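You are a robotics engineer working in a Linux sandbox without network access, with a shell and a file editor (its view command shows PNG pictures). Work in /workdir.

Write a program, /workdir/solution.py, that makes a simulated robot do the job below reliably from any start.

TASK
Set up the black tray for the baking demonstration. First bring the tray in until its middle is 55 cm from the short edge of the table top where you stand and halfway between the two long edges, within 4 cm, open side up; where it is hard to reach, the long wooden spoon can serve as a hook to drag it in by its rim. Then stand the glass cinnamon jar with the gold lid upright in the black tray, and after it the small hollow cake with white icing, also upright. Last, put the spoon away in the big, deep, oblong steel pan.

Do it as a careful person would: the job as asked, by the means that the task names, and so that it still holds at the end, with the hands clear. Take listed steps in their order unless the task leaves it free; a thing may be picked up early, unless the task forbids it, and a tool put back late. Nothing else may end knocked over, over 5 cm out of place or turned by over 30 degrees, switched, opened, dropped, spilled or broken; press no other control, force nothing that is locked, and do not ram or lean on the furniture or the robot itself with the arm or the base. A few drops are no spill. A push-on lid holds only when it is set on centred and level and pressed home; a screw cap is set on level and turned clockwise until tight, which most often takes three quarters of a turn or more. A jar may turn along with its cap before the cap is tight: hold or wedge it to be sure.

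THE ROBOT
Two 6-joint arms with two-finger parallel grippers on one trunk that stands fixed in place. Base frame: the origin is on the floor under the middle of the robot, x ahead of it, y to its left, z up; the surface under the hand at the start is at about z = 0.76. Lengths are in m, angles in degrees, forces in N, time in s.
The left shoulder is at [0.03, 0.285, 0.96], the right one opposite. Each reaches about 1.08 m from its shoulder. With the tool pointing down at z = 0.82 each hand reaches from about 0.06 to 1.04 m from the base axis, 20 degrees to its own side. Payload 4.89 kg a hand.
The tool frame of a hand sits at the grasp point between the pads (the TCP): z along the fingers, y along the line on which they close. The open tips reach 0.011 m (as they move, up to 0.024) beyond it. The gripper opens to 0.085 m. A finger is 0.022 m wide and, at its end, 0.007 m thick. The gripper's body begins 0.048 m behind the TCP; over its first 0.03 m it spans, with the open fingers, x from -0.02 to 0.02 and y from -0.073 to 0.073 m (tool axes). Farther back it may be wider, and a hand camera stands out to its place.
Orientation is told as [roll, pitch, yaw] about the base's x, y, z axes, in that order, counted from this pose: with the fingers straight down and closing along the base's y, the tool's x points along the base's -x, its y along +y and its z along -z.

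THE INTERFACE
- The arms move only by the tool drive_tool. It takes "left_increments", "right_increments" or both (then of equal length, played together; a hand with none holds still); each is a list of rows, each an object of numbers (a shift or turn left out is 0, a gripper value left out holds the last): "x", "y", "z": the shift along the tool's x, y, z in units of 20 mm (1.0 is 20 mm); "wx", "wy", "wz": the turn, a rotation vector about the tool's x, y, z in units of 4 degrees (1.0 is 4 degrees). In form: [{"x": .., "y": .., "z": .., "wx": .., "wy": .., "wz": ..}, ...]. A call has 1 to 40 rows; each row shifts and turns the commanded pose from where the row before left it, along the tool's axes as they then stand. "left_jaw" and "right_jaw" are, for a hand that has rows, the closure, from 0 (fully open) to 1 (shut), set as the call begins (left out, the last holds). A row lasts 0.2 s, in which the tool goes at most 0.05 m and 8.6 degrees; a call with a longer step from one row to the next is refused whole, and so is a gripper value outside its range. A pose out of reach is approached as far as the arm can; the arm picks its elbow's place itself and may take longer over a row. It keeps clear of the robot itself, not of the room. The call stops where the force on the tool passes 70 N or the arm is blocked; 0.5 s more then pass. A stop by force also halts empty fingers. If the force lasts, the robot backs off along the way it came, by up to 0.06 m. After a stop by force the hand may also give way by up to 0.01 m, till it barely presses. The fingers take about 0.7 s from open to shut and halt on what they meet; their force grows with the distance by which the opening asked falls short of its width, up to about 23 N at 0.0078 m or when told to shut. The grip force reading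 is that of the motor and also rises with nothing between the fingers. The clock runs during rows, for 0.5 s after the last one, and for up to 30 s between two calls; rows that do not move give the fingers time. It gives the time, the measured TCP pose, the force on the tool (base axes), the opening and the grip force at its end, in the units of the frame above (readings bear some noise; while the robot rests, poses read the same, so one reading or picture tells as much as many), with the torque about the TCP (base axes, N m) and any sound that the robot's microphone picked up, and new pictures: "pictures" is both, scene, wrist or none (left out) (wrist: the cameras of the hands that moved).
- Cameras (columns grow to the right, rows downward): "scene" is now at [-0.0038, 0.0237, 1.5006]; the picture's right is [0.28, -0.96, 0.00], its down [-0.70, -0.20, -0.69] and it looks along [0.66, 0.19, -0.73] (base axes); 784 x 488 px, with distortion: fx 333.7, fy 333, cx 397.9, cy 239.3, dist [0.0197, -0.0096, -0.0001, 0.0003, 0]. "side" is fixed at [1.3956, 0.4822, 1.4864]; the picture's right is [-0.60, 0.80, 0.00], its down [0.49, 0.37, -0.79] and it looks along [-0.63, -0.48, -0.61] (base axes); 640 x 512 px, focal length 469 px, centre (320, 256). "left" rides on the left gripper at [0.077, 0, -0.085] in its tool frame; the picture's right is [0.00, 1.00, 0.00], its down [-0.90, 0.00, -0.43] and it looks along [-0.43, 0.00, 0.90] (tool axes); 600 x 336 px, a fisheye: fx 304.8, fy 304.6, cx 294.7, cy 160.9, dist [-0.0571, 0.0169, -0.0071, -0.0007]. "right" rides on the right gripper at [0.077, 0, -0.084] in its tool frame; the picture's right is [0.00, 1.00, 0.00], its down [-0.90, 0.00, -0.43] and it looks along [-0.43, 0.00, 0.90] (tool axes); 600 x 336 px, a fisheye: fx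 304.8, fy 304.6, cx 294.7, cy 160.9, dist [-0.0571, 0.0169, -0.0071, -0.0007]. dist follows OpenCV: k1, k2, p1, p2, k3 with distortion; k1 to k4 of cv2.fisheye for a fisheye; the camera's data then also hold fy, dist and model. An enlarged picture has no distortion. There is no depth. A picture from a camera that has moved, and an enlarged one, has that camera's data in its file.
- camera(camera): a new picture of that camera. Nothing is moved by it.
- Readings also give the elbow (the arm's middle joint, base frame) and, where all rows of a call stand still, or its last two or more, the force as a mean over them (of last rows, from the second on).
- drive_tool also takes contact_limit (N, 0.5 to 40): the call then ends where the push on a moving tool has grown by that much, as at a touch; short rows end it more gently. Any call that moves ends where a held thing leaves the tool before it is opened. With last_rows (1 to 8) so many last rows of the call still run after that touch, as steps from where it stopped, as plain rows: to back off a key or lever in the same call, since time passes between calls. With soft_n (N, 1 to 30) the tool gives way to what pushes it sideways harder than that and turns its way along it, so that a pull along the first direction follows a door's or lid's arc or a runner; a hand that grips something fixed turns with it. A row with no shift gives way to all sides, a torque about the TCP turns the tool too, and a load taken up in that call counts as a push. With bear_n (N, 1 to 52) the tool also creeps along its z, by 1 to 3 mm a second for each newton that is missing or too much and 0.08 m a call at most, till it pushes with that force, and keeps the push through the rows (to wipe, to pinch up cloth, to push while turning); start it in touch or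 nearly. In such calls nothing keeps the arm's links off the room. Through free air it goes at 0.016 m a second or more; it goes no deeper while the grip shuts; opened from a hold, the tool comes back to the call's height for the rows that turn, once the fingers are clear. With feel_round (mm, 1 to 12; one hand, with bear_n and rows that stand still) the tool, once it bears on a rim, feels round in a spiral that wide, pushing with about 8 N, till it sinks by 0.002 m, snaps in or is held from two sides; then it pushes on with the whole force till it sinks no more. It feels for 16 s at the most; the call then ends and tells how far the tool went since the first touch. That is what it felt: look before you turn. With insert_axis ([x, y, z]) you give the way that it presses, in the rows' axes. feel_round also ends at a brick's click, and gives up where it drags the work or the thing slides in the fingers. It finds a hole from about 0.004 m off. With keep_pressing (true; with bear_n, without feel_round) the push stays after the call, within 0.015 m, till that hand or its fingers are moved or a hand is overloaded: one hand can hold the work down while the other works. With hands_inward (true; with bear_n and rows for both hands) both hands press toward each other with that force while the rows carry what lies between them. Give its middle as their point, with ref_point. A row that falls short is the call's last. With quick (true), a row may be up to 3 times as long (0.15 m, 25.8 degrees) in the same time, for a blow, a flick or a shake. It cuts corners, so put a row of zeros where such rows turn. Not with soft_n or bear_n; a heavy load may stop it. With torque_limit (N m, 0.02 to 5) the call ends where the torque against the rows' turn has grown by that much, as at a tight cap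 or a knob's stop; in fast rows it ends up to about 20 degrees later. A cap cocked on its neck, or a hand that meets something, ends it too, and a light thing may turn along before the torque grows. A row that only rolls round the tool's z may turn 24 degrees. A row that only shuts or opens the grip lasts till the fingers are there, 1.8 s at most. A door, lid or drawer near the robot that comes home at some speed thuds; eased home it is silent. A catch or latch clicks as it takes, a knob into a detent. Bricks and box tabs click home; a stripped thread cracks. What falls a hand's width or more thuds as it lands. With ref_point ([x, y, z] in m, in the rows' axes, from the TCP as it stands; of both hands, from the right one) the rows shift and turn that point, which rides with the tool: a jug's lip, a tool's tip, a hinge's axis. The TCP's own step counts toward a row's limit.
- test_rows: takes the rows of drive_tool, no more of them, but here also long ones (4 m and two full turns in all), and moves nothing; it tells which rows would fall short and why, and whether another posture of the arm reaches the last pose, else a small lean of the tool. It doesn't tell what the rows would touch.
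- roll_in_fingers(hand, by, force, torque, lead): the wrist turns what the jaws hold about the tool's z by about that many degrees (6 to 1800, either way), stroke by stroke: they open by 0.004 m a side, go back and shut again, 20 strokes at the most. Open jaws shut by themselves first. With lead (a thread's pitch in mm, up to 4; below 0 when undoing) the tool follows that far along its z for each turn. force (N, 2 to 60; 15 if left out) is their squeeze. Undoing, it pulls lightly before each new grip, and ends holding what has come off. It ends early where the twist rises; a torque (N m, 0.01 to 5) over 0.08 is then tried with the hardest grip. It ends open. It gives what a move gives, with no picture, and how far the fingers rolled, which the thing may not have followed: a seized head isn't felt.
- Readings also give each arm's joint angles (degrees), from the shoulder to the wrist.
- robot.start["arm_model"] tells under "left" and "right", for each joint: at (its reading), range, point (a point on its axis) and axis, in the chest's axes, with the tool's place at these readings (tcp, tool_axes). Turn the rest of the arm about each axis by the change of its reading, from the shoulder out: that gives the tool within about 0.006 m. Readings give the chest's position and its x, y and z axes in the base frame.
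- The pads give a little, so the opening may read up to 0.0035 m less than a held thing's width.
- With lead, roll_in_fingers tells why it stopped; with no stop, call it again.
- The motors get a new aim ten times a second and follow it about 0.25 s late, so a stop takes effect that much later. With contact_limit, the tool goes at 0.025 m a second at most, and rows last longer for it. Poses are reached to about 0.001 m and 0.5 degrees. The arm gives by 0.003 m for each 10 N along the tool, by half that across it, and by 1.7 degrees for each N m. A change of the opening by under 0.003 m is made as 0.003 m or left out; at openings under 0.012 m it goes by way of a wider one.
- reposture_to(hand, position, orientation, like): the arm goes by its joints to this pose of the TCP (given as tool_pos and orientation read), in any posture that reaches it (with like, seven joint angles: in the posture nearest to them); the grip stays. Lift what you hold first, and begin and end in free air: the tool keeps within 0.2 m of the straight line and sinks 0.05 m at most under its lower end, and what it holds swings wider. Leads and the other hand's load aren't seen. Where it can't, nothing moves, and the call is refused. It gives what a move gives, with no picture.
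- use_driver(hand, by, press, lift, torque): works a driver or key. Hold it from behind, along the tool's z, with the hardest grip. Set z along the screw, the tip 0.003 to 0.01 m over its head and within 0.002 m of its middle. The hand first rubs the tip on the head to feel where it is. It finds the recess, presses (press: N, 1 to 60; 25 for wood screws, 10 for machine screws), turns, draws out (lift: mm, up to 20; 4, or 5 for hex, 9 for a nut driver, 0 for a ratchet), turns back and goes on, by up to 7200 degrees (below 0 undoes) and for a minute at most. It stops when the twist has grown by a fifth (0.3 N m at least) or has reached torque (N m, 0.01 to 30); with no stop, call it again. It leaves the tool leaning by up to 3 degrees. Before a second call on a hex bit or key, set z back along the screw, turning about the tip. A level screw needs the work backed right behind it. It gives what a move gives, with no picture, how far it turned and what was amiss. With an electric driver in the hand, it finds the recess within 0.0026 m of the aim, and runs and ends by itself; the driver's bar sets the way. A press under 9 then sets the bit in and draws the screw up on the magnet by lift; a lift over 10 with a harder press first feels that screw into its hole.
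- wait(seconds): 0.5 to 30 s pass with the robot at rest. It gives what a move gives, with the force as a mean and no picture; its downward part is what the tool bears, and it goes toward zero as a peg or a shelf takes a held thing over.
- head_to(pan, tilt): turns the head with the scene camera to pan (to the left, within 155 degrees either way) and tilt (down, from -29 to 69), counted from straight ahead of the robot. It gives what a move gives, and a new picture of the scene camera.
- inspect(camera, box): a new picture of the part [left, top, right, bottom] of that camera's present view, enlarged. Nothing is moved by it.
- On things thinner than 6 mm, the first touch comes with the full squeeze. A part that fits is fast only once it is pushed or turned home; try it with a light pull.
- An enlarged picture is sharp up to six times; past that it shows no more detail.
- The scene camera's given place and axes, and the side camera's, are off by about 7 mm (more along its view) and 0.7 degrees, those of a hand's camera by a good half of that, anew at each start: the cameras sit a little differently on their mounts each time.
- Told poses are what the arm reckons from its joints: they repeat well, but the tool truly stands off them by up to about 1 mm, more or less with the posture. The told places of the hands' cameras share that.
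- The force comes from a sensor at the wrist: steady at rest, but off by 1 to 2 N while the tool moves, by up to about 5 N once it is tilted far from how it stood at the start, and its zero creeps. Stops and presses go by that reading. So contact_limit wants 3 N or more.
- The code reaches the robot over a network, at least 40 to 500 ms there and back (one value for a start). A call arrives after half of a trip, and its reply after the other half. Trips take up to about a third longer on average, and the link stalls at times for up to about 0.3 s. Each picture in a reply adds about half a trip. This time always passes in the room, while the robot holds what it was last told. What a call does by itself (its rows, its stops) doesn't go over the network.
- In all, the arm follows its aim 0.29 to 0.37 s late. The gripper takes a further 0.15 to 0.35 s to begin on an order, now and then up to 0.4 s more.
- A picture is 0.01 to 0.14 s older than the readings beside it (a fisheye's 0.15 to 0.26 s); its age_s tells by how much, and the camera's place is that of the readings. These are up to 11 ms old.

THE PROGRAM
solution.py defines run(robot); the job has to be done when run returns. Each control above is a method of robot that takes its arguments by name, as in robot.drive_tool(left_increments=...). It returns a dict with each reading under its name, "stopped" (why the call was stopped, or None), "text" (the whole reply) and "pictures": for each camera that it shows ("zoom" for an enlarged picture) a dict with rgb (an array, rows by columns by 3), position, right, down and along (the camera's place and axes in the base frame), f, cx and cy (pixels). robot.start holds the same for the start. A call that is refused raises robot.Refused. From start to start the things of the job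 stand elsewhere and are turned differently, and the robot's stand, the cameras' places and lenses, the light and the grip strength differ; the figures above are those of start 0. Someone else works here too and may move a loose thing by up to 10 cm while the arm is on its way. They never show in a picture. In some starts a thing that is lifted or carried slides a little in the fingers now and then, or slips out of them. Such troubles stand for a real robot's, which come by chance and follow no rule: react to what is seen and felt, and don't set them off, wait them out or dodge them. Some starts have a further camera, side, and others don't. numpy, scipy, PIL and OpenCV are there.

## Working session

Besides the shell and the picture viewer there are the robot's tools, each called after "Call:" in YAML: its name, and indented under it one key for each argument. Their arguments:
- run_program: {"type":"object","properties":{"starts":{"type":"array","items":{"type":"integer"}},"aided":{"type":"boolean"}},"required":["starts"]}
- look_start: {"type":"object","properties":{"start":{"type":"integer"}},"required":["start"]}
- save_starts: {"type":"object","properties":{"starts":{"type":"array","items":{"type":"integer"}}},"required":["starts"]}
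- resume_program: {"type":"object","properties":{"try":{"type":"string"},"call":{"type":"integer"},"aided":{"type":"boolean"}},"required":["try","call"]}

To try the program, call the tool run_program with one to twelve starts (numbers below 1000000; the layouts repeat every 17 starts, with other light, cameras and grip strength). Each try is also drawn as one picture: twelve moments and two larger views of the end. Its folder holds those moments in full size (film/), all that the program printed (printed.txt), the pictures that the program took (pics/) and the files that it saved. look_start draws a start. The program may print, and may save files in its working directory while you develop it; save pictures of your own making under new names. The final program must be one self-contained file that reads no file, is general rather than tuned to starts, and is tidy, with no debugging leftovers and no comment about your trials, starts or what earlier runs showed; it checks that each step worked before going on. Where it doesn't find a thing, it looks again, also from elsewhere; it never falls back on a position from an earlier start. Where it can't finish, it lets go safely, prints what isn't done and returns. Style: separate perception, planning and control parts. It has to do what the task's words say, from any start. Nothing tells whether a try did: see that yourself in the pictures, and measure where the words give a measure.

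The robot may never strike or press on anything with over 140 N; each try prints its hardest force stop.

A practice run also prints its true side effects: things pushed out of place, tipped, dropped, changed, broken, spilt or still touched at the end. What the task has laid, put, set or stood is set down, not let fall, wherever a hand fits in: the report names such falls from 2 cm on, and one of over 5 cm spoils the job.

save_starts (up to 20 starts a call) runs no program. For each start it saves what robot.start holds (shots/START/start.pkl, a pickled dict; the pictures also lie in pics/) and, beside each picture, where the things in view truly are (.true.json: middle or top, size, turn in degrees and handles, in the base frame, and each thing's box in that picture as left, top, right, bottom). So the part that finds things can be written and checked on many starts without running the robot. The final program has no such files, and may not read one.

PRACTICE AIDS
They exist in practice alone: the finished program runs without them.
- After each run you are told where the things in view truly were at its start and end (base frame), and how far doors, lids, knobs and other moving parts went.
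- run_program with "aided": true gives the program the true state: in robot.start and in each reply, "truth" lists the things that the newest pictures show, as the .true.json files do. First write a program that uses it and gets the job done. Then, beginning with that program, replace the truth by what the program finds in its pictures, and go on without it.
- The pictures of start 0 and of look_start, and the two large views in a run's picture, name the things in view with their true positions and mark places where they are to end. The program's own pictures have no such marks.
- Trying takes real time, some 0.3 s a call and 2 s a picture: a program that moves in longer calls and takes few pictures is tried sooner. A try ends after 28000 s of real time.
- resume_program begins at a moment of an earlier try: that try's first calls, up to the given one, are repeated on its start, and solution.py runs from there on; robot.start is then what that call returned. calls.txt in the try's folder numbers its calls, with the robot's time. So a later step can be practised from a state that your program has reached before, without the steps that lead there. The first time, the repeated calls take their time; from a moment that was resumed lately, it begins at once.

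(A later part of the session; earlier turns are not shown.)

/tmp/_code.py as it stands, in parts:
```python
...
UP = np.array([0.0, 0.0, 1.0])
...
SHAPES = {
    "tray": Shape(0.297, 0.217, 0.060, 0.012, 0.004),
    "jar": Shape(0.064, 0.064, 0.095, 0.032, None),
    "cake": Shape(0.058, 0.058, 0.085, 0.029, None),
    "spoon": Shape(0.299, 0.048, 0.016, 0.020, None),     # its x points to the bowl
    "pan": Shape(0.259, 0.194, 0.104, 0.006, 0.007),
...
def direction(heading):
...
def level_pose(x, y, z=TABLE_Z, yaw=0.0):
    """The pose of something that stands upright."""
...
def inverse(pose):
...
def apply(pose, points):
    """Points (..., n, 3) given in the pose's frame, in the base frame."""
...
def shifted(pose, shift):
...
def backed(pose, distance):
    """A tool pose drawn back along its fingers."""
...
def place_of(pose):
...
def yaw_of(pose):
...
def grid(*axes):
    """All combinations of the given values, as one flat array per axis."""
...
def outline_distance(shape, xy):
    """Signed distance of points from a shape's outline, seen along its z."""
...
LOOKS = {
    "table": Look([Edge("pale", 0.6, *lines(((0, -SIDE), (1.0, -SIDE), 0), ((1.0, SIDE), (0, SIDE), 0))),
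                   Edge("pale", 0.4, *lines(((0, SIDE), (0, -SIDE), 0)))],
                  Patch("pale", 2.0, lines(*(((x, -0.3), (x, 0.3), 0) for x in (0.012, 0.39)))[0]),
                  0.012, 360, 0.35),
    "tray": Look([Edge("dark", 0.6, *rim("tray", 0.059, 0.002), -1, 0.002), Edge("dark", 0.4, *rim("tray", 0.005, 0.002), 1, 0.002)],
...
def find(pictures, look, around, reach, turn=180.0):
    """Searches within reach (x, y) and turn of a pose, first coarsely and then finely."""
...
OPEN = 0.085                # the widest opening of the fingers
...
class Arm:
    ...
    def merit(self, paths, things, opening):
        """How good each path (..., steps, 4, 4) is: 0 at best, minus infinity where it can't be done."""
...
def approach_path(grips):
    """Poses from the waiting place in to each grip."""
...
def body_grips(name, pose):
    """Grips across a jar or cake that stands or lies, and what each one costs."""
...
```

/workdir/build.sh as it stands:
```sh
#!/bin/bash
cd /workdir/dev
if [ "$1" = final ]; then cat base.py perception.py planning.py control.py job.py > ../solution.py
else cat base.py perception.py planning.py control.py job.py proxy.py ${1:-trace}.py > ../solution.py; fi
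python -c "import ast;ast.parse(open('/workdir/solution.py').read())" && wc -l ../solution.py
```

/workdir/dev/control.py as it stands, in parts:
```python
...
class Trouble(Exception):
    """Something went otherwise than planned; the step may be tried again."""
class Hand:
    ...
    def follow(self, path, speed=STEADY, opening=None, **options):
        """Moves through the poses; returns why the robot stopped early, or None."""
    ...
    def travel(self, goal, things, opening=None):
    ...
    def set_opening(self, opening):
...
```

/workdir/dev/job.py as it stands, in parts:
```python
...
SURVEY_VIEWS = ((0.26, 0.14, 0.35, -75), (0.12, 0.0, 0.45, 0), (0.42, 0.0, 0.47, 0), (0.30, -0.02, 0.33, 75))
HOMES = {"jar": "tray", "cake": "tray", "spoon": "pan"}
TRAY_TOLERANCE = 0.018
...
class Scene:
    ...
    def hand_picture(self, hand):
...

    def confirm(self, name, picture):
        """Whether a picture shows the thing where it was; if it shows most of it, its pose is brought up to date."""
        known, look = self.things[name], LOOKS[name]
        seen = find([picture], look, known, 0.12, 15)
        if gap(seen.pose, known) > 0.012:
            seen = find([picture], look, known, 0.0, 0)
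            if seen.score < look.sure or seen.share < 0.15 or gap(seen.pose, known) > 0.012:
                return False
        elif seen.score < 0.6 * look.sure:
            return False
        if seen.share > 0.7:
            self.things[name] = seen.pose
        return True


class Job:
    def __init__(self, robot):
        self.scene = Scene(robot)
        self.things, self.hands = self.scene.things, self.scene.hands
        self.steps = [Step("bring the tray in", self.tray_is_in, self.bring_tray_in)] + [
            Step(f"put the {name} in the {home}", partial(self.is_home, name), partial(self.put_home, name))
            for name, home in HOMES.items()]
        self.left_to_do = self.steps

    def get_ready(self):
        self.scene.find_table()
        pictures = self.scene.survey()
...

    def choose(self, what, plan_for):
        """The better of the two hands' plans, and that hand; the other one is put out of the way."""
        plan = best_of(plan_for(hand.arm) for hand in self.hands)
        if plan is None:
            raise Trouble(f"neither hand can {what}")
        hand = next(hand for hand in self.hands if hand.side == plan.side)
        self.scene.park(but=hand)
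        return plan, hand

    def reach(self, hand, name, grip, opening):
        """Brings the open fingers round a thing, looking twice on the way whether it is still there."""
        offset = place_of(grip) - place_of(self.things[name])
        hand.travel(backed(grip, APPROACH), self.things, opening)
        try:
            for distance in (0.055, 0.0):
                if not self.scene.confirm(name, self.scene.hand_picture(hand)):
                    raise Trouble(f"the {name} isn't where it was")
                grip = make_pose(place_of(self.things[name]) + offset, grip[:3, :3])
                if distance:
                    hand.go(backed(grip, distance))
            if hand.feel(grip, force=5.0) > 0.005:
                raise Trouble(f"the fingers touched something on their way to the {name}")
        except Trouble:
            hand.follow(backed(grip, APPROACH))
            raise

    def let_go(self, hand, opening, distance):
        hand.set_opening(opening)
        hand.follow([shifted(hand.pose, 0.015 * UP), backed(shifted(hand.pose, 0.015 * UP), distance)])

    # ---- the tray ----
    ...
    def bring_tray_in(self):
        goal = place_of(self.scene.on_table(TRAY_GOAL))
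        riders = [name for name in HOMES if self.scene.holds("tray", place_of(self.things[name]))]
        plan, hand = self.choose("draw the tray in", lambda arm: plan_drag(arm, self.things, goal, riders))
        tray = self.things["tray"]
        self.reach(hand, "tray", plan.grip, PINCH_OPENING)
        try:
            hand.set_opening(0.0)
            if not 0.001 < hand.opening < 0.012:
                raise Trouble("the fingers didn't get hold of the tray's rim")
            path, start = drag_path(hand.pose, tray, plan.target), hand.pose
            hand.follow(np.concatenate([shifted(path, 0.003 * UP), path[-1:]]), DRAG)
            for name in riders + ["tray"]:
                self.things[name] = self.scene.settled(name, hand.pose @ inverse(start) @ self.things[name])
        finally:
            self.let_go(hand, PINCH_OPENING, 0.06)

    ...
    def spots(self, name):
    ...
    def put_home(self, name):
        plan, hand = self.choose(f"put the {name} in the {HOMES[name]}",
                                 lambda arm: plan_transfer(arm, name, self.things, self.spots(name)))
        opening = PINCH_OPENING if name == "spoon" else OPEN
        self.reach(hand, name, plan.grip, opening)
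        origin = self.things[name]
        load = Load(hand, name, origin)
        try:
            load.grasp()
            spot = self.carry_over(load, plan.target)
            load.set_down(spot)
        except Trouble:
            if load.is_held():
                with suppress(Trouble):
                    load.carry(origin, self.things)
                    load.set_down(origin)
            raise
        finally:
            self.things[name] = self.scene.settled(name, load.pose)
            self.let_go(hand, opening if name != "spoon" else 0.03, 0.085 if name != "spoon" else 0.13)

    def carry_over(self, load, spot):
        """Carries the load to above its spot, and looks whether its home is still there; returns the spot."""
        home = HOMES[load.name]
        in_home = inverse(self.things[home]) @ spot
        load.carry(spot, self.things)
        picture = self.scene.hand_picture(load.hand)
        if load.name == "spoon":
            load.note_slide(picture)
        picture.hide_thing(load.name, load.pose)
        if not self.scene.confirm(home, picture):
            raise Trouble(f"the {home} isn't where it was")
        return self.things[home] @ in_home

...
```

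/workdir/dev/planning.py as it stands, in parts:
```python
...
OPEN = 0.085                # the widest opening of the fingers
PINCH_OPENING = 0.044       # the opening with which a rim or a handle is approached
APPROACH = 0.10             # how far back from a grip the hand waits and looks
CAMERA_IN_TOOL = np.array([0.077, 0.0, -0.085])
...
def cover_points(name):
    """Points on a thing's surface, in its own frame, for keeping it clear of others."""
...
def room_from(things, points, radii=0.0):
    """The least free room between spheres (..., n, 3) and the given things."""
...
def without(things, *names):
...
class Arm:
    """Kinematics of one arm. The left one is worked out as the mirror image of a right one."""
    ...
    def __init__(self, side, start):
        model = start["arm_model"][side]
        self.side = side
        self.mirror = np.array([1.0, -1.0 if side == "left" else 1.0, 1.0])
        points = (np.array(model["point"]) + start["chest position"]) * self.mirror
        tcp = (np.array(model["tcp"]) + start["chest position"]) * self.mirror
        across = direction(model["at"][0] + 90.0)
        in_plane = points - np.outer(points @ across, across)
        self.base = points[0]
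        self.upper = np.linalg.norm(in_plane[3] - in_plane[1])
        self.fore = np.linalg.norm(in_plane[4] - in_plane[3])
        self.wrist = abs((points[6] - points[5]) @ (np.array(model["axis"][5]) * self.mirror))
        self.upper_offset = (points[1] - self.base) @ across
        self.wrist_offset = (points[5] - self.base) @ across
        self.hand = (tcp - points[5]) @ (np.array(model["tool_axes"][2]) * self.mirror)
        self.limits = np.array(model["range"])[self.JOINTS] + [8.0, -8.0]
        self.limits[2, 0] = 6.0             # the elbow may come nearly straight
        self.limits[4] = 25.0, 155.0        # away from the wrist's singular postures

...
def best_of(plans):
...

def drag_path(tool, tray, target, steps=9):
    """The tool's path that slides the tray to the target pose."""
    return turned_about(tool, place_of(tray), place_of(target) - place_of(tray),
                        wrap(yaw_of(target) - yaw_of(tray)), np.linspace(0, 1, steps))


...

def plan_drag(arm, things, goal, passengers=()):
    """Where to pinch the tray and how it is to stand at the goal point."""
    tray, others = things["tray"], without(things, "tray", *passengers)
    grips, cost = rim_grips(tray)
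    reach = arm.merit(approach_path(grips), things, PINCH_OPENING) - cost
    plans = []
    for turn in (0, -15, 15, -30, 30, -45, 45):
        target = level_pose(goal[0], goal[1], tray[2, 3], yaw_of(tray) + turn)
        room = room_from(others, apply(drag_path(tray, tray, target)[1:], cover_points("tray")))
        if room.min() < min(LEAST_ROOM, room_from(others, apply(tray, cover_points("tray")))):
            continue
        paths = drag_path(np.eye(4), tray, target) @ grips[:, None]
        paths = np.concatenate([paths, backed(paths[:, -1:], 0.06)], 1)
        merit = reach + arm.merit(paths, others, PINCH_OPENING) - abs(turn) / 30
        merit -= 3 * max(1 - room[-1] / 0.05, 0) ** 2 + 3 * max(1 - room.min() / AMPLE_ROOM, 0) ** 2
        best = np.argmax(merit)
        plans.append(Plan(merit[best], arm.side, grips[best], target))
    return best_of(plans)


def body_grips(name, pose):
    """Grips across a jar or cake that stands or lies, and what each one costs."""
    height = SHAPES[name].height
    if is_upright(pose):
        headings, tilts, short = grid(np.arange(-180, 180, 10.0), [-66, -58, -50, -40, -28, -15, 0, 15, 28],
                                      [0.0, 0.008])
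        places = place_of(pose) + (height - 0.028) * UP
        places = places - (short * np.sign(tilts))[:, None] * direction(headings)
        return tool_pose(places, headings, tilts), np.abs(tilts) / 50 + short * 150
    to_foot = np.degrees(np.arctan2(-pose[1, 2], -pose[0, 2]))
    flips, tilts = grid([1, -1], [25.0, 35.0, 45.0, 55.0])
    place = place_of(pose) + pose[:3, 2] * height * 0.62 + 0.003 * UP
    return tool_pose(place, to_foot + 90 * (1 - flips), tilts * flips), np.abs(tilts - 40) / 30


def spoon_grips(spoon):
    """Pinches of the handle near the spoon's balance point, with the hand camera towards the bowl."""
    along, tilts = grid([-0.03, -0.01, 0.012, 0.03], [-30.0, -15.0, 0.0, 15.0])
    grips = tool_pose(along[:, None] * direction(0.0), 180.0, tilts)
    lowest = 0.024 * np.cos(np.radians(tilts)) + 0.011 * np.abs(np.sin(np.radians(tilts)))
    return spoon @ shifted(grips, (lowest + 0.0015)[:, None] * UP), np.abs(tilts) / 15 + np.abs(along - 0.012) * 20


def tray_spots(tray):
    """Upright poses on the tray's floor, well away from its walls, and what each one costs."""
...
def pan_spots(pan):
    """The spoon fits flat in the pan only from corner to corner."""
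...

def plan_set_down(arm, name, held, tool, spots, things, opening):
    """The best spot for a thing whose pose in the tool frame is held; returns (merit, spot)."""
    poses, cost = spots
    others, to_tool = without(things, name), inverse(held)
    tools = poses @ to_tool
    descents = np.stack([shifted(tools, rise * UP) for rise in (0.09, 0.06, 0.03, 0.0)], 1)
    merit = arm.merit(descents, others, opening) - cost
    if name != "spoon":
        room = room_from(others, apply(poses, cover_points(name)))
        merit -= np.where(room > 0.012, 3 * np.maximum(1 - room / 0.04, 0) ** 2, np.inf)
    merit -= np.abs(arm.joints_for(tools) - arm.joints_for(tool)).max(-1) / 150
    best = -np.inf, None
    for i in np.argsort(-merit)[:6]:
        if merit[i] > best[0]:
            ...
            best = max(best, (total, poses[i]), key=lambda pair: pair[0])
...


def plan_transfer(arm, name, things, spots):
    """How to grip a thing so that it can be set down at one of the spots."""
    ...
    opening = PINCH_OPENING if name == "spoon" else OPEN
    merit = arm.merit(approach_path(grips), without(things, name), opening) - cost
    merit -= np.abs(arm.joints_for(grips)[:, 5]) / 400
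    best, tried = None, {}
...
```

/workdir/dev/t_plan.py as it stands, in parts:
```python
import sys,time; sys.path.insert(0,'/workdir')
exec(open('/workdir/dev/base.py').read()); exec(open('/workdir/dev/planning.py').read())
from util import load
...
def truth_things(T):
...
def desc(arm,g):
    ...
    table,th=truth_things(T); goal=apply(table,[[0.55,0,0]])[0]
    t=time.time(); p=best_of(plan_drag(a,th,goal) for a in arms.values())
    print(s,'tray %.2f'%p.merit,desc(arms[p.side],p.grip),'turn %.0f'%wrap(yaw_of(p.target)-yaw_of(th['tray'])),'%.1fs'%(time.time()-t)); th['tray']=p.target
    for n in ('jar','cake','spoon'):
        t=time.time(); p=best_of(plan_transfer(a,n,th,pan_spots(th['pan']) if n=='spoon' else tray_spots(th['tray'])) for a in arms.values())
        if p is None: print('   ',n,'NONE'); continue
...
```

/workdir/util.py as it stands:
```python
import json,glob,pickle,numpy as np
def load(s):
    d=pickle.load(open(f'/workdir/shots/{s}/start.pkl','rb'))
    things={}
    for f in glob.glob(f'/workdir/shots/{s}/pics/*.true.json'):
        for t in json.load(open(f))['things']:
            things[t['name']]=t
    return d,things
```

```bash
cd /workdir && python - <<'E'
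p='/workdir/dev/job.py'; s=open(p).read()
i=s.index('    def confirm(self'); j=s.index('class Job:')
s=s[:i]+'''    def confirm(self, name, picture):
        """Checks in a close picture that a thing is still where it was, and brings its pose up to date."""
        known, look = self.things[name], LOOKS[name]
        there, nearby = find([picture], look, known, 0.0, 0), find([picture], look, known, 0.12, 15)
        if (nearby.score * nearby.share > there.score * there.share + 0.08
                or (there.share > 0.15 and there.score < 0.6 * look.sure)):
            raise Trouble(f"the {name} isn't where it was")
        if name != "tray" and there.score > look.sure:      # of the tray too little shows from close by
            self.things[name] = there.pose


'''+s[j:]
s=s.replace('''                if not self.scene.confirm(name, self.scene.hand_picture(hand)):
                    raise Trouble(f"the {name} isn't where it was")
''','''                self.scene.confirm(name, self.scene.hand_picture(hand))
''')
s=s.replace('''        if not self.scene.confirm(home, picture):
            raise Trouble(f"the {home} isn't where it was")
''','''        self.scene.confirm(home, picture)
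''')
s=s.replace('''        self.left_to_do = self.steps

''','''        self.left_to_do = self.steps
        self.blocked = []           # grips that the fingers couldn't get to

''')
s=s.replace('''                raise Trouble(f"the fingers touched''','''                self.blocked.append(grip)
                raise Trouble(f"the fingers touched''')
s=s.replace('''        plan, hand = self.choose("draw the tray in", lambda arm: plan_drag(arm, self.things, goal, riders))''','''        plan, hand = self.choose("draw the tray in", plan_drag, goal, riders)''')
s=s.replace('''        plan, hand = self.choose(f"put the {name} in the {HOMES[name]}",
                                 lambda arm: plan_transfer(arm, name, self.things, self.spots(name)))''','''        plan, hand = self.choose(f"put the {name} in the {HOMES[name]}", plan_transfer, name, self.spots(name))''')
s=s.replace('''    def choose(self, what, plan_for):''','''    def choose(self, what, planner, *task):''')
s=s.replace('''best_of(plan_for(hand.arm) for hand in self.hands)''','''best_of(planner(hand.arm, self.things, self.blocked, *task) for hand in self.hands)''')
open(p,'w').write(s)
p='/workdir/dev/planning.py'; s=open(p).read()
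s=s.replace('''def drag_path(''','''def likeness(grips, others):
    """How nearly each grip is one of the others, from 0 to 1 for each."""
    return sum(np.exp(-(np.linalg.norm(place_of(grips) - place_of(other), axis=-1) / 0.015) ** 2
                      - 4 * ((grips - other)[:, :3, :3] ** 2).sum((1, 2))) for other in others)


def drag_path(''')
s=s.replace("def plan_drag(arm, things, goal, passengers=()):","def plan_drag(arm, things, blocked, goal, riders):").replace('"tray", *passengers','"tray", *riders')
s=s.replace("things, PINCH_OPENING) - cost\n","things, PINCH_OPENING) - cost - 3 * likeness(grips, blocked)\n")
s=s.replace("def plan_transfer(arm, name, things, spots):","def plan_transfer(arm, things, blocked, name, spots):")
s=s.replace("without(things, name), opening) - cost\n","without(things, name), opening) - cost - 3 * likeness(grips, blocked)\n")
open(p,'w').write(s)
p='/workdir/dev/t_plan.py'; s=open(p).read()
s=s.replace("plan_drag(a,th,goal)","plan_drag(a,th,[],goal,[])").replace("plan_transfer(a,n,th,","plan_transfer(a,th,[],n,")
open(p,'w').write(s)
E
./build.sh; cat > dev/t_plan2.py <<'E'
# planner feasibility when one thing has been moved by up to 10 cm
from t_plan import *
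rng=np.random.default_rng(int(sys.argv[1])); fails=0;N=0
for s in range(17):
    d,T=load(s); arms=[Arm(k,d) for k in ('left','right')]
    for moved in ('tray','jar','cake','spoon'):
        table,th=truth_things(T); th.setdefault('tub',table@level_pose(0.238,0.25,0,5)); goal=apply(table,[[0.55,0,0]])[0]
        def move():
            for _ in range(200):
                P=shifted(th[moved],direction(rng.uniform(0,360))*rng.uniform(.06,.1))@level_pose(0,0,0,rng.uniform(-10,10))
                pts=apply(P,cover_points(moved)); loc=apply(inverse(table),pts)
                if abs(loc[:,1]).max()<0.33 and room_from(without(th,moved),pts)>0.012 and not any(outline_distance(SHAPES[h],apply(inverse(th[h]),pts)[:,:2]).min()<0 for h in('tray','pan') if h!=moved):
                    th[moved]=P; return
        N+=1; out=[]
        for n in('tray','jar','cake','spoon'):
            if n==moved: move(); loc=place_of(inverse(table)@th[n])[:2]
            if n=='tray': p=best_of(plan_drag(a,th,[],goal,[]) for a in arms)
            else: p=best_of(plan_transfer(a,th,[],n,pan_spots(th['pan']) if n=='spoon' else tray_spots(th['tray'])) for a in arms)
            if p is None: print(s,'moved',moved,'to',loc,place_of(th[moved])[:2],'NO PLAN for',n); fails+=1; break
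            th[n]=p.target
            if n==moved:
                if p.merit<-6: print(s,moved,loc,'merit %.1f'%p.merit)
                break
print(fails,N)
E
cd dev; (python t_plan2.py 1 > /tmp/p1.txt & python t_plan2.py 2 >/tmp/p2.txt; wait); cat /tmp/p1.txt /tmp/p2.txt
```

```text
1281 ../solution.py
2 spoon [0.36  0.095] merit -6.6
3 moved cake to [ 0.922 -0.23 ] [ 1.169 -0.13 ] NO PLAN for cake
4 moved spoon to [0.362 0.078] [0.659 0.178] NO PLAN for spoon
5 spoon [0.358 0.077] merit -7.2
15 moved spoon to [0.36  0.069] [0.607 0.119] NO PLAN for spoon
16 moved spoon to [0.389 0.075] [0.636 0.075] NO PLAN for spoon
4 68
1 moved cake to [ 0.881 -0.231] [ 1.128 -0.131] NO PLAN for cake
1 moved spoon to [0.361 0.093] [0.608 0.193] NO PLAN for spoon
3 cake [ 0.845 -0.203] merit -6.1
4 moved spoon to [0.366 0.08 ] [0.663 0.18 ] NO PLAN for spoon
7 cake [ 0.837 -0.28 ] merit -8.0
11 spoon [0.354 0.077] merit -6.3
13 moved spoon to [0.388 0.103] [0.635 0.203] NO PLAN for spoon
4 68
```

```bash
cd /workdir/dev && cat > /tmp/t12.py <<'E'
import sys; sys.path.insert(0,'/workdir/dev')
from t_plan import *
for s,xy in((1,(1.128,-0.131)),(3,(1.169,-0.13)),(3,None)):
    d,T=load(s); arms=[Arm(k,d) for k in ('left','right')]
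    table,th=truth_things(T); goal=apply(table,[[0.55,0,0]])[0]
    p=best_of(plan_drag(a,th,[],goal,[]) for a in arms); th['tray']=p.target
    p=best_of(plan_transfer(a,th,[],'jar',tray_spots(th['tray'])) for a in arms); th['jar']=p.target
    if xy: th['cake']=level_pose(*xy)
    print(s,{k:(place_of(v)[:2],round(float(yaw_of(v)))) for k,v in th.items()})
    grips,cost=body_grips('cake',th['cake'])
    for a in arms:
        for label,things in(('free',{}),('all',without(th,'cake')),('nojar',without(th,'cake','jar')),('notray',without(th,'cake','tray'))):
            m=a.merit(approach_path(grips),things,OPEN); print('  ',a.side,label,np.isfinite(m).sum(),m.max().round(1),desc(a,grips[np.argmax(m)]) if np.isfinite(m).any() else '')
E
python /tmp/t12.py
```

```text
1 {'tray': (array([0.797, 0.1  ]), -4), 'jar': (array([0.737, 0.104]), -34), 'cake': (array([ 1.128, -0.131]), 0), 'spoon': (array([0.578, 0.25 ]), -90), 'pan': (array([ 0.4 , -0.03]), -90), 'tub': (array([0.485, 0.35 ]), -175)}
   left free 0 -inf 
   left all 0 -inf 
   left nojar 0 -inf 
   left notray 0 -inf 
   right free 0 -inf 
   right all 0 -inf 
   right nojar 0 -inf 
   right notray 0 -inf 
3 {'tray': (array([0.797, 0.1  ]), 159), 'jar': (array([0.853, 0.078]), 84), 'cake': (array([ 1.169, -0.13 ]), 0), 'spoon': (array([0.578, 0.25 ]), -90), 'pan': (array([ 0.4 , -0.03]), -90), 'tub': (array([0.485, 0.35 ]), -175)}
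   left free 0 -inf 
   left all 0 -inf 
   left nojar 0 -inf 
   left notray 0 -inf 
   right free 0 -inf 
   right all 0 -inf 
   right nojar 0 -inf 
   right notray 0 -inf 
3 {'tray': (array([0.797, 0.1  ]), 159), 'jar': (array([0.853, 0.078]), 84), 'cake': (array([ 1.109, -0.181]), -69), 'spoon': (array([0.578, 0.25 ]), -90), 'pan': (array([ 0.4 , -0.03]), -90), 'tub': (array([0.485, 0.35 ]), -175)}
   left free 0 -inf 
   left all 0 -inf 
   left nojar 0 -inf 
   left notray 0 -inf 
   right free 2 -0.7 right pos [ 1.102 -0.185  0.817] tilt -58 q [ -0.  90.  13. 158.  65. 163.]
   right all 2 -0.7 right pos [ 1.102 -0.185  0.817] tilt -58 q [ -0.  90.  13. 158.  65. 163.]
   right nojar 2 -0.7 right pos [ 1.102 -0.185  0.817] tilt -58 q [ -0.  90.  13. 158.  65. 163.]
   right notray 2 -0.7 right pos [ 1.102 -0.185  0.817] tilt -58 q [ -0.  90.  13. 158.  65. 163.]
```

```bash
cd /workdir/dev && python - <<'E'
import sys; sys.path.insert(0,'/workdir/dev')
from t_plan import *
d,T=load(0); print(d['arm_model']['right']['range'])
p='/workdir/dev/planning.py'; s=open(p).read()
s=s.replace('''grid(np.arange(-180, 180, 10.0), [-66, -58, -50, -40, -28, -15, 0, 15, 28],
                                      [0.0, 0.008])''','''grid(np.arange(-180, 180, 7.5), [-66, -62, -58, -54, -48, -40, -28, -15, 0, 15, 28],
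                                      [0.0, 0.008])''')
s=s.replace('''PINCH_OPENING = 0.044       # the opening with which a rim or a handle is approached
''','''OPENINGS = {"tray": 0.044, "jar": OPEN, "cake": OPEN, "spoon": 0.03}     # with which each thing is approached
''')
s=s.replace('''things, PINCH_OPENING) - cost''','''things, OPENINGS["tray"]) - cost''').replace('''others, PINCH_OPENING)''','''others, OPENINGS["tray"])''')
s=s.replace('''    opening = PINCH_OPENING if name == "spoon" else OPEN
''','')
s=s.replace("without(things, name), opening) - cost - 3","without(things, name), OPENINGS[name]) - cost - 3")
s=s.replace("spots, things, opening):","spots, things):").replace("spots, things, opening)","spots, things)")
s=s.replace("others, to_tool = without(things, name), inverse(held)","others, to_tool, opening = without(things, name), inverse(held), OPENINGS[name]")
s=s.replace("grid([-0.03, -0.01, 0.012, 0.03], [-30.0, -15.0, 0.0, 15.0])","grid([-0.05, -0.03, -0.01, 0.012, 0.03], [-30.0, -15.0, 0.0, 15.0])")
open(p,'w').write(s)
p='/workdir/dev/job.py'; s=open(p).read()
s=s.replace('''        opening = PINCH_OPENING if name == "spoon" else OPEN
        self.reach(hand, name, plan.grip, opening)''','''        self.reach(hand, name, plan.grip)''')
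s=s.replace('''self.reach(hand, "tray", plan.grip, PINCH_OPENING)''','''self.reach(hand, "tray", plan.grip)''')
s=s.replace("def reach(self, hand, name, grip, opening):","def reach(self, hand, name, grip):").replace("hand.travel(backed(grip, APPROACH), self.things, opening)","hand.travel(backed(grip, APPROACH), self.things, OPENINGS[name])")
s=s.replace('''self.let_go(hand, PINCH_OPENING, 0.06)''','''self.let_go(hand, "tray")''')
s=s.replace('''self.let_go(hand, opening if name != "spoon" else 0.03, 0.085 if name != "spoon" else 0.13)''','''self.let_go(hand, name)''')
s=s.replace('''    def let_go(self, hand, opening, distance):
        hand.set_opening(opening)
        hand.follow([shifted(hand.pose, 0.015 * UP), backed(shifted(hand.pose, 0.015 * UP), distance)])
''','''    def let_go(self, hand, name):
        hand.set_opening(OPENINGS[name])
        risen = shifted(hand.pose, 0.015 * UP)
        hand.follow([risen, backed(risen, RETREATS[name])])
''')
s=s.replace('''HOMES = {''','''RETREATS = {"tray": 0.06, "jar": 0.085, "cake": 0.085, "spoon": 0.13}
HOMES = {''')
open(p,'w').write(s)
E
grep -n PINCH *.py | grep -v "aid0\|job0\|^e[0-9]"; cd ..; ./build.sh; cd dev;  (python t_plan2.py 1 > /tmp/p1.txt & python t_plan.py >/tmp/p2.txt; wait); cat /tmp/p1.txt; grep -c NONE /tmp/p2.txt; grep "cake\|spoon" /tmp/p2.txt | cut -c1-130
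```

```text
[[-170.0, 170.0], [-95.0, 112.0], [0.0, 0.0], [2.0, 164.0], [-66.0, 273.0], [-170.0, 170.0], [-175.0, 175.0]]
1281 ../solution.py
3 moved cake to [ 0.922 -0.23 ] [ 1.169 -0.13 ] NO PLAN for cake
4 spoon [0.362 0.078] merit -6.6
16 moved spoon to [0.389 0.075] [0.636 0.075] NO PLAN for spoon
2 68
0
    cake -0.57 right pos [ 0.93  -0.294  0.817] tilt 15 q [ -1.  57.  59. 130.  90.  -1.] -> [ 17.  61.  49. 121.  81. -38.] 0.2s
    spoon -1.19 left pos [0.578 0.138 0.785] tilt -0 q [ 15.  31. 108. 139.  90. 105.] -> [ 47.  36.  97. 133.  90. 102.] 0.0s
    cake -1.67 right pos [ 1.065 -0.177  0.817] tilt -40 q [  1.  80.  23. 137.  67. 150.] -> [ 16.  68.  43. 126.  53. 114.] 0.1s
    spoon -1.19 left pos [0.578 0.238 0.785] tilt -0 q [  5.  27. 115. 142.  90.  95.] -> [ 40.  28. 112. 140.  90.  95.] 0.0s
    cake -0.51 right pos [ 0.97  -0.23   0.817] tilt 15 q [  4.  65.  41. 122.  91.   4.] -> [ 17.  60.  51. 125.  83. -26.] 0.1s
    spoon -1.19 left pos [0.578 0.138 0.785] tilt -0 q [ 15.  31. 108. 139.  90. 105.] -> [ 47.  36.  97. 133.  90. 102.] 0.0s
    cake -4.59 right pos [ 1.102 -0.185  0.817] tilt -54 q [  0.  90.  12. 152.  66. 161.] -> [ 18.  57.  79. 170.  45. 134.] 0.1s
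    spoon -1.19 left pos [0.578 0.238 0.785] tilt -0 q [  5.  27. 115. 142.  90.  95.] -> [ 40.  28. 112. 140.  90.  95.] 0.0s
    cake -1.24 right pos [ 0.871 -0.196  0.817] tilt 28 q [  5.  50.  80. 157.  85.  -9.] -> [ 16.  72.  30. 118.  67. -54.] 0.6s
    spoon -1.17 left pos [0.628 0.238 0.785] tilt -0 q [  5.  32. 107. 139.  90.  95.] -> [ 37.  31. 107. 138.  90.  92.] 0.0s
    cake -0.49 right pos [ 0.924 -0.746  0.817] tilt 15 q [-29.  64.  44. 123.  90.   1.] -> [ -3.  51.  70. 135.  88.  -8.] 0.0s
    spoon -0.93 left pos [ 0.804 -0.013  0.785] tilt -0 q [ 21.  63.  45. 109.  90.  66.] -> [ 39.  38.  95. 132.  90.  48.] 0.0s
    cake -0.63 right pos [ 0.814 -0.194  0.817] tilt 15 q [  7.  45.  81. 141.  92.   7.] -> [ 24.  68.  35. 118.  87. -12.] 0.5s
    spoon -1.19 left pos [0.578 0.238 0.785] tilt -0 q [  5.  27. 115. 142.  90.  95.] -> [ 40.  28. 112. 140.  90.  95.] 0.0s
    cake -2.33 right pos [ 1.023 -0.079  0.817] tilt -40 q [  5.  79.  25. 133.  62. 141.] -> [ 28.  82.  17. 135.  69. 153.] 0.4s
    spoon -1.17 left pos [0.578 0.338 0.785] tilt -0 q [ -6.  25. 119. 144.  90.  84.] -> [ 31.  21. 125. 146.  90.  86.] 0.1s
    cake -0.59 right pos [ 1.015 -0.373  0.817] tilt 15 q [ -6.  71.  30. 116.  89.  -5.] -> [ 17.  52.  68. 134.  88.  -8.] 0.1s
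    spoon -1.19 left pos [0.578 0.038 0.785] tilt -0 q [ 24.  36.  99. 135.  90. 114.] -> [ 53.  46.  79. 125.  90. 107.] 0.0s
    cake -0.91 right pos [ 1.012 -0.146  0.817] tilt 28 q [  9.  73.  33. 133.  94.   8.] -> [ 35.  57.  62. 138. 111.  46.] 0.1s
    spoon -1.19 left pos [0.578 0.238 0.785] tilt -0 q [  5.  27. 115. 142.  90.  95.] -> [ 40.  28. 112. 140.  90.  95.] 0.0s
    cake -1.55 right pos [ 1.068 -0.288  0.817] tilt 28 q [ -1.  79.  20. 126.  86.  -8.] -> [ 16.  60.  57. 142.  76. -28.] 0.2s
    spoon -1.19 left pos [0.578 0.138 0.785] tilt -0 q [ 15.  31. 108. 139.  90. 105.] -> [ 47.  36.  97. 133.  90. 102.] 0.0s
    cake -0.58 right pos [ 0.898 -0.204  0.817] tilt 15 q [  6.  55.  62. 132.  92.   6.] -> [ 24.  70.  30. 114.  84. -21.] 0.2s
    spoon -1.19 left pos [0.578 0.238 0.785] tilt -0 q [  5.  27. 115. 142.  90.  95.] -> [ 40.  28. 112. 140.  90.  95.] 0.0s
    cake -2.14 right pos [ 1.099 -0.351  0.817] tilt -40 q [ -8.  82.  20. 137.  71. 156.] -> [ 14.  57.  69. 154.  61. 138.] 0.3s
    spoon -1.18 left pos [0.628 0.088 0.785] tilt -0 q [ 19.  38.  96. 133.  90. 109.] -> [ 47.  44.  83. 127.  90. 102.] 0.0s
    cake -0.56 right pos [ 0.832 -0.193  0.817] tilt 15 q [  7.  47.  78. 140.  90.  -1.] -> [ 29.  66.  39. 119.  84. -22.] 0.3s
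    spoon -1.19 left pos [0.578 0.238 0.785] tilt -0 q [  5.  27. 115. 142.  90.  95.] -> [ 40.  28. 112. 140.  90.  95.] 0.0s
    cake -1.12 right pos [ 1.025 -0.593  0.817] tilt 28 q [-20.  69.  39. 135.  81. -18.] -> [ -3.  61.  55. 135.  70. -43.] 0.1s
    spoon -1.26 left pos [0.86  0.043 0.785] tilt -0 q [ 17.  68.  36. 104.  90.  62.] -> [ 32.  37.  95. 132.  90. 112.] 0.1s
    cake -0.46 right pos [ 0.949 -0.245  0.817] tilt 15 q [  3.  61.  50. 126.  91.   3.] -> [ 25.  49.  73. 137.  90.  -2.] 0.1s
    spoon -1.19 left pos [0.578 0.188 0.785] tilt -0 q [ 10.  29. 112. 141.  90. 100.] -> [ 44.  32. 105. 137.  90.  99.] 0.0s
    cake -0.29 right pos [ 0.926 -0.228  0.817] tilt -0 q [  4.  67.  33. 100.  90.   4.] -> [ 24.  64.  38. 102.  90. -15.] 0.1s
    spoon -1.19 left pos [0.578 0.138 0.785] tilt -0 q [ 15.  31. 108. 139.  90. 105.] -> [ 47.  36.  97. 133.  90. 102.] 0.0s
```

Call:
run_program:
  starts: [51,52,53,54,55,56,57,58,59,60,44,48]
  aided: true

```text
start 51: the program ran to its end; ended at 311 s after 121 calls; force stops 0; side effects: none; picture: runs/012_start51/film.png
truly, at the start (base frame, m): black tray middle [1.016, -0.014, 0.791], turned -156.0 degrees; skirted table top top [1.145, 0.0, 0.76], turned 180.0 degrees; sealed cinnamon jar middle [0.705, -0.294, 0.808], turned -38.0 degrees; mini iced cake middle [0.93, -0.294, 0.802], turned -152.0 degrees; wooden spoon middle [0.578, 0.15, 0.768], turned -90.0 degrees; deep steel pan middle [0.4, -0.13, 0.814], turned -90.0 degrees; lidded tub lid middle [0.485, 0.25, 0.824], turned -175.0 degrees; lidded tub middle [0.485, 0.25, 0.793], turned -175.0 degrees; steel tray middle [0.4, -0.13, 0.78], turned -90.0 degrees
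truly, at the end (base frame, m): black tray middle [0.792, -0.001, 0.791], turned -126.0 degrees; skirted table top top [1.145, 0.0, 0.76], turned 180.0 degrees; sealed cinnamon jar middle [0.759, -0.051, 0.813], turned -45.0 degrees; mini iced cake middle [0.8, 0.068, 0.808], turned -142.0 degrees; wooden spoon middle [0.4, -0.129, 0.776], turned -125.0 degrees; deep steel pan middle [0.4, -0.13, 0.814], turned -90.0 degrees; lidded tub lid middle [0.485, 0.25, 0.824], turned -175.0 degrees; lidded tub middle [0.485, 0.25, 0.793], turned -175.0 degrees
The tray is in, jar and cake stand in it, and the spoon lies in the pan.

start 52: the program ran to its end; ended at 426 s after 173 calls; force stops 0; side effects: none; picture: runs/012_start52/film.png
truly, at the start (base frame, m): black tray middle [1.029, 0.128, 0.791], turned -4.0 degrees; skirted table top top [1.145, 0.1, 0.76], turned 180.0 degrees; sealed cinnamon jar middle [0.658, -0.14, 0.807], turned -50.0 degrees; mini iced cake middle [1.065, -0.177, 0.802], turned -143.0 degrees; wooden spoon middle [0.578, 0.25, 0.768], turned -90.0 degrees; deep steel pan middle [0.4, -0.03, 0.814], turned -90.0 degrees; lidded tub lid middle [0.485, 0.35, 0.824], turned -175.0 degrees; lidded tub middle [0.485, 0.35, 0.793], turned -175.0 degrees; steel tray middle [0.4, -0.03, 0.78], turned -90.0 degrees
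truly, at the end (base frame, m): black tray middle [0.794, 0.1, 0.791], turned -4.0 degrees; skirted table top top [1.145, 0.1, 0.76], turned 180.0 degrees; sealed cinnamon jar middle [0.731, 0.104, 0.813], turned -48.0 degrees; mini iced cake middle [0.853, 0.096, 0.808], turned -93.0 degrees; wooden spoon middle [0.399, -0.029, 0.776], turned -125.0 degrees; deep steel pan middle [0.4, -0.03, 0.814], turned -90.0 degrees; lidded tub lid middle [0.485, 0.35, 0.824], turned -175.0 degrees; lidded tub middle [0.485, 0.35, 0.793], turned -175.0 degrees
Trouble: the jar slipped out of the fingers. Looking again.
Trouble: the jar slipped out of the fingers. Looking again.
Trouble: the jar slipped out of the fingers. Looking again.
The tray is in, jar and cake stand in it, and the spoon lies in the pan.

start 53: the program ran to its end; ended at 278 s after 122 calls; force stops 0; side effects: none; picture: runs/012_start53/film.png
truly, at the start (base frame, m): black tray middle [0.95, 0.09, 0.791], turned 179.0 degrees; skirted table top top [1.145, 0.0, 0.76], turned 180.0 degrees; sealed cinnamon jar middle [0.702, -0.248, 0.808], turned -179.0 degrees; mini iced cake middle [0.97, -0.23, 0.802], turned -180.0 degrees; wooden spoon middle [0.578, 0.15, 0.768], turned -90.0 degrees; deep steel pan middle [0.4, -0.13, 0.814], turned -90.0 degrees; lidded tub lid middle [0.485, 0.25, 0.824], turned -175.0 degrees; steel tray middle [0.4, -0.13, 0.78], turned -90.0 degrees; lidded tub middle [0.485, 0.25, 0.793], turned -175.0 degrees
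truly, at the end (base frame, m): black tray middle [0.792, -0.002, 0.791], turned 180.0 degrees; skirted table top top [1.145, 0.0, 0.76], turned 180.0 degrees; sealed cinnamon jar middle [0.734, -0.002, 0.813], turned -164.0 degrees; mini iced cake middle [0.852, -0.003, 0.808], turned -136.0 degrees; wooden spoon middle [0.402, -0.126, 0.776], turned -126.0 degrees; deep steel pan middle [0.4, -0.13, 0.814], turned -90.0 degrees; lidded tub lid middle [0.485, 0.25, 0.824], turned -175.0 degrees; lidded tub middle [0.485, 0.25, 0.793], turned -175.0 degrees
The tray is in, jar and cake stand in it, and the spoon lies in the pan.

start 54: the program ran to its end; ended at 296 s after 123 calls; force stops 0; side effects: none; picture: runs/012_start54/film.png
truly, at the start (base frame, m): black tray middle [0.958, 0.094, 0.791], turned 159.0 degrees; skirted table top top [1.145, 0.1, 0.76], turned 180.0 degrees; sealed cinnamon jar middle [0.653, -0.152, 0.807], turned 45.0 degrees; mini iced cake middle [1.109, -0.181, 0.802], turned -69.0 degrees; wooden spoon middle [0.578, 0.25, 0.768], turned -90.0 degrees; deep steel pan middle [0.4, -0.03, 0.814], turned -90.0 degrees; lidded tub lid middle [0.485, 0.35, 0.824], turned -175.0 degrees; lidded tub middle [0.485, 0.35, 0.793], turned -175.0 degrees; steel tray middle [0.4, -0.03, 0.78], turned -90.0 degrees
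truly, at the end (base frame, m): black tray middle [0.795, 0.101, 0.791], turned 159.0 degrees; skirted table top top [1.145, 0.1, 0.76], turned 180.0 degrees; sealed cinnamon jar middle [0.849, 0.079, 0.813], turned 83.0 degrees; mini iced cake middle [0.737, 0.121, 0.808], turned -33.0 degrees; wooden spoon middle [0.399, -0.029, 0.776], turned -125.0 degrees; deep steel pan middle [0.4, -0.03, 0.814], turned -90.0 degrees; lidded tub lid middle [0.485, 0.35, 0.824], turned -175.0 degrees; lidded tub middle [0.485, 0.35, 0.793], turned -175.0 degrees
The tray is in, jar and cake stand in it, and the spoon lies in the pan.

start 55: the program ran to its end; ended at 858 s after 349 calls; force stops 0; side effects: mini c broken; mini c was dropped, not set down; mini iced cake was let fall 8 cm into its place; picture: runs/012_start55/film.png
truly, at the start (base frame, m): black tray middle [0.981, 0.142, 0.791], turned 178.0 degrees; skirted table top top [1.195, 0.1, 0.76], turned 180.0 degrees; sealed cinnamon jar middle [0.77, -0.117, 0.809], turned -160.0 degrees; mini iced cake middle [0.871, -0.196, 0.803], turned 150.0 degrees; wooden spoon middle [0.628, 0.25, 0.768], turned -90.0 degrees; deep steel pan middle [0.45, -0.03, 0.814], turned -90.0 degrees; lidded tub lid middle [0.535, 0.35, 0.824], turned -175.0 degrees; lidded tub middle [0.535, 0.35, 0.793], turned -175.0 degrees; steel tray middle [0.45, -0.03, 0.78], turned -90.0 degrees
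truly, at the end (base frame, m): black tray middle [0.845, 0.1, 0.791], turned 178.0 degrees; skirted table top top [1.195, 0.1, 0.76], turned 180.0 degrees; sealed cinnamon jar middle [0.783, 0.098, 0.813], turned -113.0 degrees; mini iced cake middle [0.916, 0.074, 0.808], turned -142.0 degrees; wooden spoon middle [0.45, -0.029, 0.776], turned -125.0 degrees; deep steel pan middle [0.45, -0.03, 0.814], turned -90.0 degrees; lidded tub lid middle [0.535, 0.35, 0.824], turned -175.0 degrees; lidded tub middle [0.535, 0.35, 0.793], turned -175.0 degrees
Trouble: the tray isn't where it was. Looking again.
Trouble: the tray isn't where it was. Looking again.
Trouble: the tray isn't where it was. Looking again.
Trouble: the tray isn't where it was. Looking again.
Trouble: the tray isn't where it was. Looking again.
Trouble: the tray isn't where it was. Looking again.
Trouble: the tray isn't where it was. Looking again.
Trouble: the tray isn't where it was. Looking again.
Trouble: the tray isn't where it was. Looking again.
The tray is in, jar and cake stand in it, and the spoon lies in the pan.

start 56: the program ran to its end; ended at 305 s after 119 calls; force stops 0; side effects: none; picture: runs/012_start56/film.png
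truly, at the start (base frame, m): black tray middle [0.996, -0.38, 0.791], turned -26.0 degrees; skirted table top top [1.092, -0.527, 0.76], turned 135.0 degrees; sealed cinnamon jar middle [0.542, -0.367, 0.807], turned -116.0 degrees; mini iced cake middle [0.924, -0.746, 0.802], turned -91.0 degrees; wooden spoon middle [0.797, -0.02, 0.768], turned -135.0 degrees; deep steel pan middle [0.474, -0.092, 0.814], turned -135.0 degrees; steel tray middle [0.474, -0.092, 0.78], turned -135.0 degrees
truly, at the end (base frame, m): black tray middle [0.844, -0.275, 0.791], turned -41.0 degrees; skirted table top top [1.092, -0.527, 0.76], turned 135.0 degrees; sealed cinnamon jar middle [0.797, -0.233, 0.813], turned -82.0 degrees; mini iced cake middle [0.888, -0.313, 0.808], turned -58.0 degrees; wooden spoon middle [0.471, -0.089, 0.776], turned -100.0 degrees; deep steel pan middle [0.474, -0.092, 0.814], turned -135.0 degrees
The tray is in, jar and cake stand in it, and the spoon lies in the pan.

start 57: the program ran to its end; ended at 331 s after 122 calls; force stops 0; side effects: none; picture: runs/012_start57/film.png
truly, at the start (base frame, m): black tray middle [0.881, 0.202, 0.791], turned -10.0 degrees; skirted table top top [1.145, 0.1, 0.76], turned 180.0 degrees; sealed cinnamon jar middle [0.587, -0.143, 0.807], turned 135.0 degrees; mini iced cake middle [0.814, -0.194, 0.803], turned 89.0 degrees; wooden spoon middle [0.578, 0.25, 0.768], turned -90.0 degrees; deep steel pan middle [0.4, -0.03, 0.814], turned -90.0 degrees; lidded tub lid middle [0.485, 0.35, 0.824], turned -175.0 degrees; lidded tub middle [0.485, 0.35, 0.793], turned -175.0 degrees; steel tray middle [0.4, -0.03, 0.78], turned -90.0 degrees
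truly, at the end (base frame, m): black tray middle [0.794, 0.101, 0.791], turned -11.0 degrees; skirted table top top [1.145, 0.1, 0.76], turned 180.0 degrees; sealed cinnamon jar middle [0.732, 0.112, 0.813], turned 155.0 degrees; mini iced cake middle [0.849, 0.09, 0.808], turned 124.0 degrees; wooden spoon middle [0.399, -0.03, 0.776], turned -125.0 degrees; deep steel pan middle [0.4, -0.03, 0.814], turned -90.0 degrees; lidded tub lid middle [0.485, 0.35, 0.824], turned -175.0 degrees; lidded tub middle [0.485, 0.35, 0.793], turned -175.0 degrees
The tray is in, jar and cake stand in it, and the spoon lies in the pan.

start 58: the program ran to its end; ended at 277 s after 122 calls; force stops 0; side effects: none; picture: runs/012_start58/film.png
truly, at the start (base frame, m): black tray middle [1.086, 0.218, 0.791], turned 44.0 degrees; skirted table top top [1.145, 0.2, 0.76], turned -180.0 degrees; sealed cinnamon jar middle [0.645, -0.086, 0.807], turned 43.0 degrees; mini iced cake middle [1.023, -0.079, 0.802], turned -40.0 degrees; wooden spoon middle [0.578, 0.35, 0.768], turned -90.0 degrees; deep steel pan middle [0.4, 0.07, 0.814], turned -90.0 degrees; lidded tub lid middle [0.485, 0.45, 0.824], turned -175.0 degrees; lidded tub middle [0.485, 0.45, 0.793], turned -175.0 degrees; steel tray middle [0.4, 0.07, 0.78], turned -90.0 degrees
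truly, at the end (base frame, m): black tray middle [0.791, 0.201, 0.791], turned 43.0 degrees; skirted table top top [1.145, 0.2, 0.76], turned -180.0 degrees; sealed cinnamon jar middle [0.748, 0.16, 0.813], turned 56.0 degrees; mini iced cake middle [0.851, 0.257, 0.808], turned -16.0 degrees; wooden spoon middle [0.4, 0.071, 0.776], turned -125.0 degrees; deep steel pan middle [0.4, 0.07, 0.814], turned -90.0 degrees; lidded tub lid middle [0.485, 0.45, 0.824], turned -175.0 degrees; lidded tub middle [0.485, 0.45, 0.793], turned -175.0 degrees
The tray is in, jar and cake stand in it, and the spoon lies in the pan.

start 59: the program ran to its end; ended at 262 s after 119 calls; force stops 0; side effects: none; picture: runs/012_start59/film.png
truly, at the start (base frame, m): black tray middle [1.013, -0.03, 0.791], turned -109.0 degrees; skirted table top top [1.145, -0.1, 0.76], turned -180.0 degrees; sealed cinnamon jar middle [0.66, -0.344, 0.807], turned -95.0 degrees; mini iced cake middle [1.015, -0.373, 0.802], turned -29.0 degrees; wooden spoon middle [0.578, 0.05, 0.768], turned -90.0 degrees; deep steel pan middle [0.4, -0.23, 0.814], turned -90.0 degrees; lidded tub lid middle [0.485, 0.15, 0.824], turned -175.0 degrees; lidded tub middle [0.485, 0.15, 0.793], turned -175.0 degrees; steel tray middle [0.4, -0.23, 0.78], turned -90.0 degrees
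truly, at the end (base frame, m): black tray middle [0.793, -0.102, 0.791], turned -109.0 degrees; skirted table top top [1.145, -0.1, 0.76], turned -180.0 degrees; sealed cinnamon jar middle [0.773, -0.159, 0.813], turned -54.0 degrees; mini iced cake middle [0.812, -0.045, 0.808], turned -5.0 degrees; wooden spoon middle [0.399, -0.228, 0.776], turned -125.0 degrees; deep steel pan middle [0.4, -0.23, 0.814], turned -90.0 degrees
The tray is in, jar and cake stand in it, and the spoon lies in the pan.

start 60: the program ran to its end; ended at 319 s after 123 calls; force stops 0; side effects: none; picture: runs/012_start60/film.png
truly, at the start (base frame, m): black tray middle [0.877, 0.078, 0.791], turned -20.0 degrees; skirted table top top [1.145, 0.1, 0.76], turned 180.0 degrees; sealed cinnamon jar middle [0.705, -0.192, 0.808], turned -32.0 degrees; mini iced cake middle [1.012, -0.146, 0.804], turned 69.0 degrees; wooden spoon middle [0.578, 0.25, 0.768], turned -90.0 degrees; deep steel pan middle [0.4, -0.03, 0.814], turned -90.0 degrees; lidded tub lid middle [0.485, 0.35, 0.824], turned -175.0 degrees; lidded tub middle [0.485, 0.35, 0.793], turned -175.0 degrees; steel tray middle [0.4, -0.03, 0.78], turned -90.0 degrees
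truly, at the end (base frame, m): black tray middle [0.792, 0.101, 0.791], turned -20.0 degrees; skirted table top top [1.145, 0.1, 0.76], turned 180.0 degrees; sealed cinnamon jar middle [0.849, 0.085, 0.813], turned -6.0 degrees; mini iced cake middle [0.732, 0.122, 0.808], turned 49.0 degrees; wooden spoon middle [0.4, -0.03, 0.776], turned -125.0 degrees; deep steel pan middle [0.4, -0.03, 0.814], turned -90.0 degrees; lidded tub lid middle [0.485, 0.35, 0.824], turned -175.0 degrees; lidded tub middle [0.485, 0.35, 0.793], turned -175.0 degrees
The tray is in, jar and cake stand in it, and the spoon lies in the pan.

start 44: the program ran to its end; ended at 300 s after 136 calls; force stops 0; side effects: none; picture: runs/012_start44/film.png
truly, at the start (base frame, m): black tray middle [0.996, 0.02, 0.791], turned -169.0 degrees; skirted table top top [1.145, 0.0, 0.76], turned -180.0 degrees; sealed cinnamon jar middle [0.8, -0.237, 0.809], turned 163.0 degrees; mini iced cake middle [1.068, -0.288, 0.802], turned -59.0 degrees; wooden spoon middle [0.578, 0.15, 0.768], turned -90.0 degrees; deep steel pan middle [0.4, -0.13, 0.814], turned -90.0 degrees; lidded tub lid middle [0.485, 0.25, 0.824], turned -175.0 degrees; lidded tub middle [0.485, 0.25, 0.793], turned -175.0 degrees; steel tray middle [0.4, -0.13, 0.78], turned -90.0 degrees
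truly, at the end (base frame, m): black tray middle [0.793, -0.002, 0.791], turned -169.0 degrees; skirted table top top [1.145, 0.0, 0.76], turned -180.0 degrees; sealed cinnamon jar middle [0.73, -0.016, 0.813], turned -173.0 degrees; mini iced cake middle [0.869, 0.012, 0.808], turned -24.0 degrees; wooden spoon middle [0.4, -0.129, 0.776], turned -125.0 degrees; deep steel pan middle [0.4, -0.13, 0.814], turned -90.0 degrees; lidded tub lid middle [0.485, 0.25, 0.824], turned -175.0 degrees; lidded tub middle [0.485, 0.25, 0.793], turned -175.0 degrees
The tray is in, jar and cake stand in it, and the spoon lies in the pan.

start 48: the program ran to its end; ended at 357 s after 143 calls; force stops 0; side effects: none; picture: runs/012_start48/film.png
truly, at the start (base frame, m): black tray middle [1.037, -0.261, 0.791], turned 93.0 degrees; skirted table top top [1.163, -0.456, 0.76], turned 135.0 degrees; sealed cinnamon jar middle [0.576, -0.272, 0.807], turned -47.0 degrees; mini iced cake middle [1.025, -0.593, 0.802], turned -70.0 degrees; wooden spoon middle [0.868, 0.051, 0.768], turned -135.0 degrees; deep steel pan middle [0.544, -0.021, 0.814], turned -135.0 degrees; steel tray middle [0.544, -0.021, 0.78], turned -135.0 degrees
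truly, at the end (base frame, m): black tray middle [0.914, -0.209, 0.791], turned 62.0 degrees; skirted table top top [1.163, -0.456, 0.76], turned 135.0 degrees; sealed cinnamon jar middle [0.885, -0.26, 0.813], turned -29.0 degrees; mini iced cake middle [0.907, -0.136, 0.808], turned -63.0 degrees; wooden spoon middle [0.544, -0.021, 0.776], turned -99.0 degrees; deep steel pan middle [0.545, -0.022, 0.814], turned -135.0 degrees
The tray is in, jar and cake stand in it, and the spoon lies in the pan.
```

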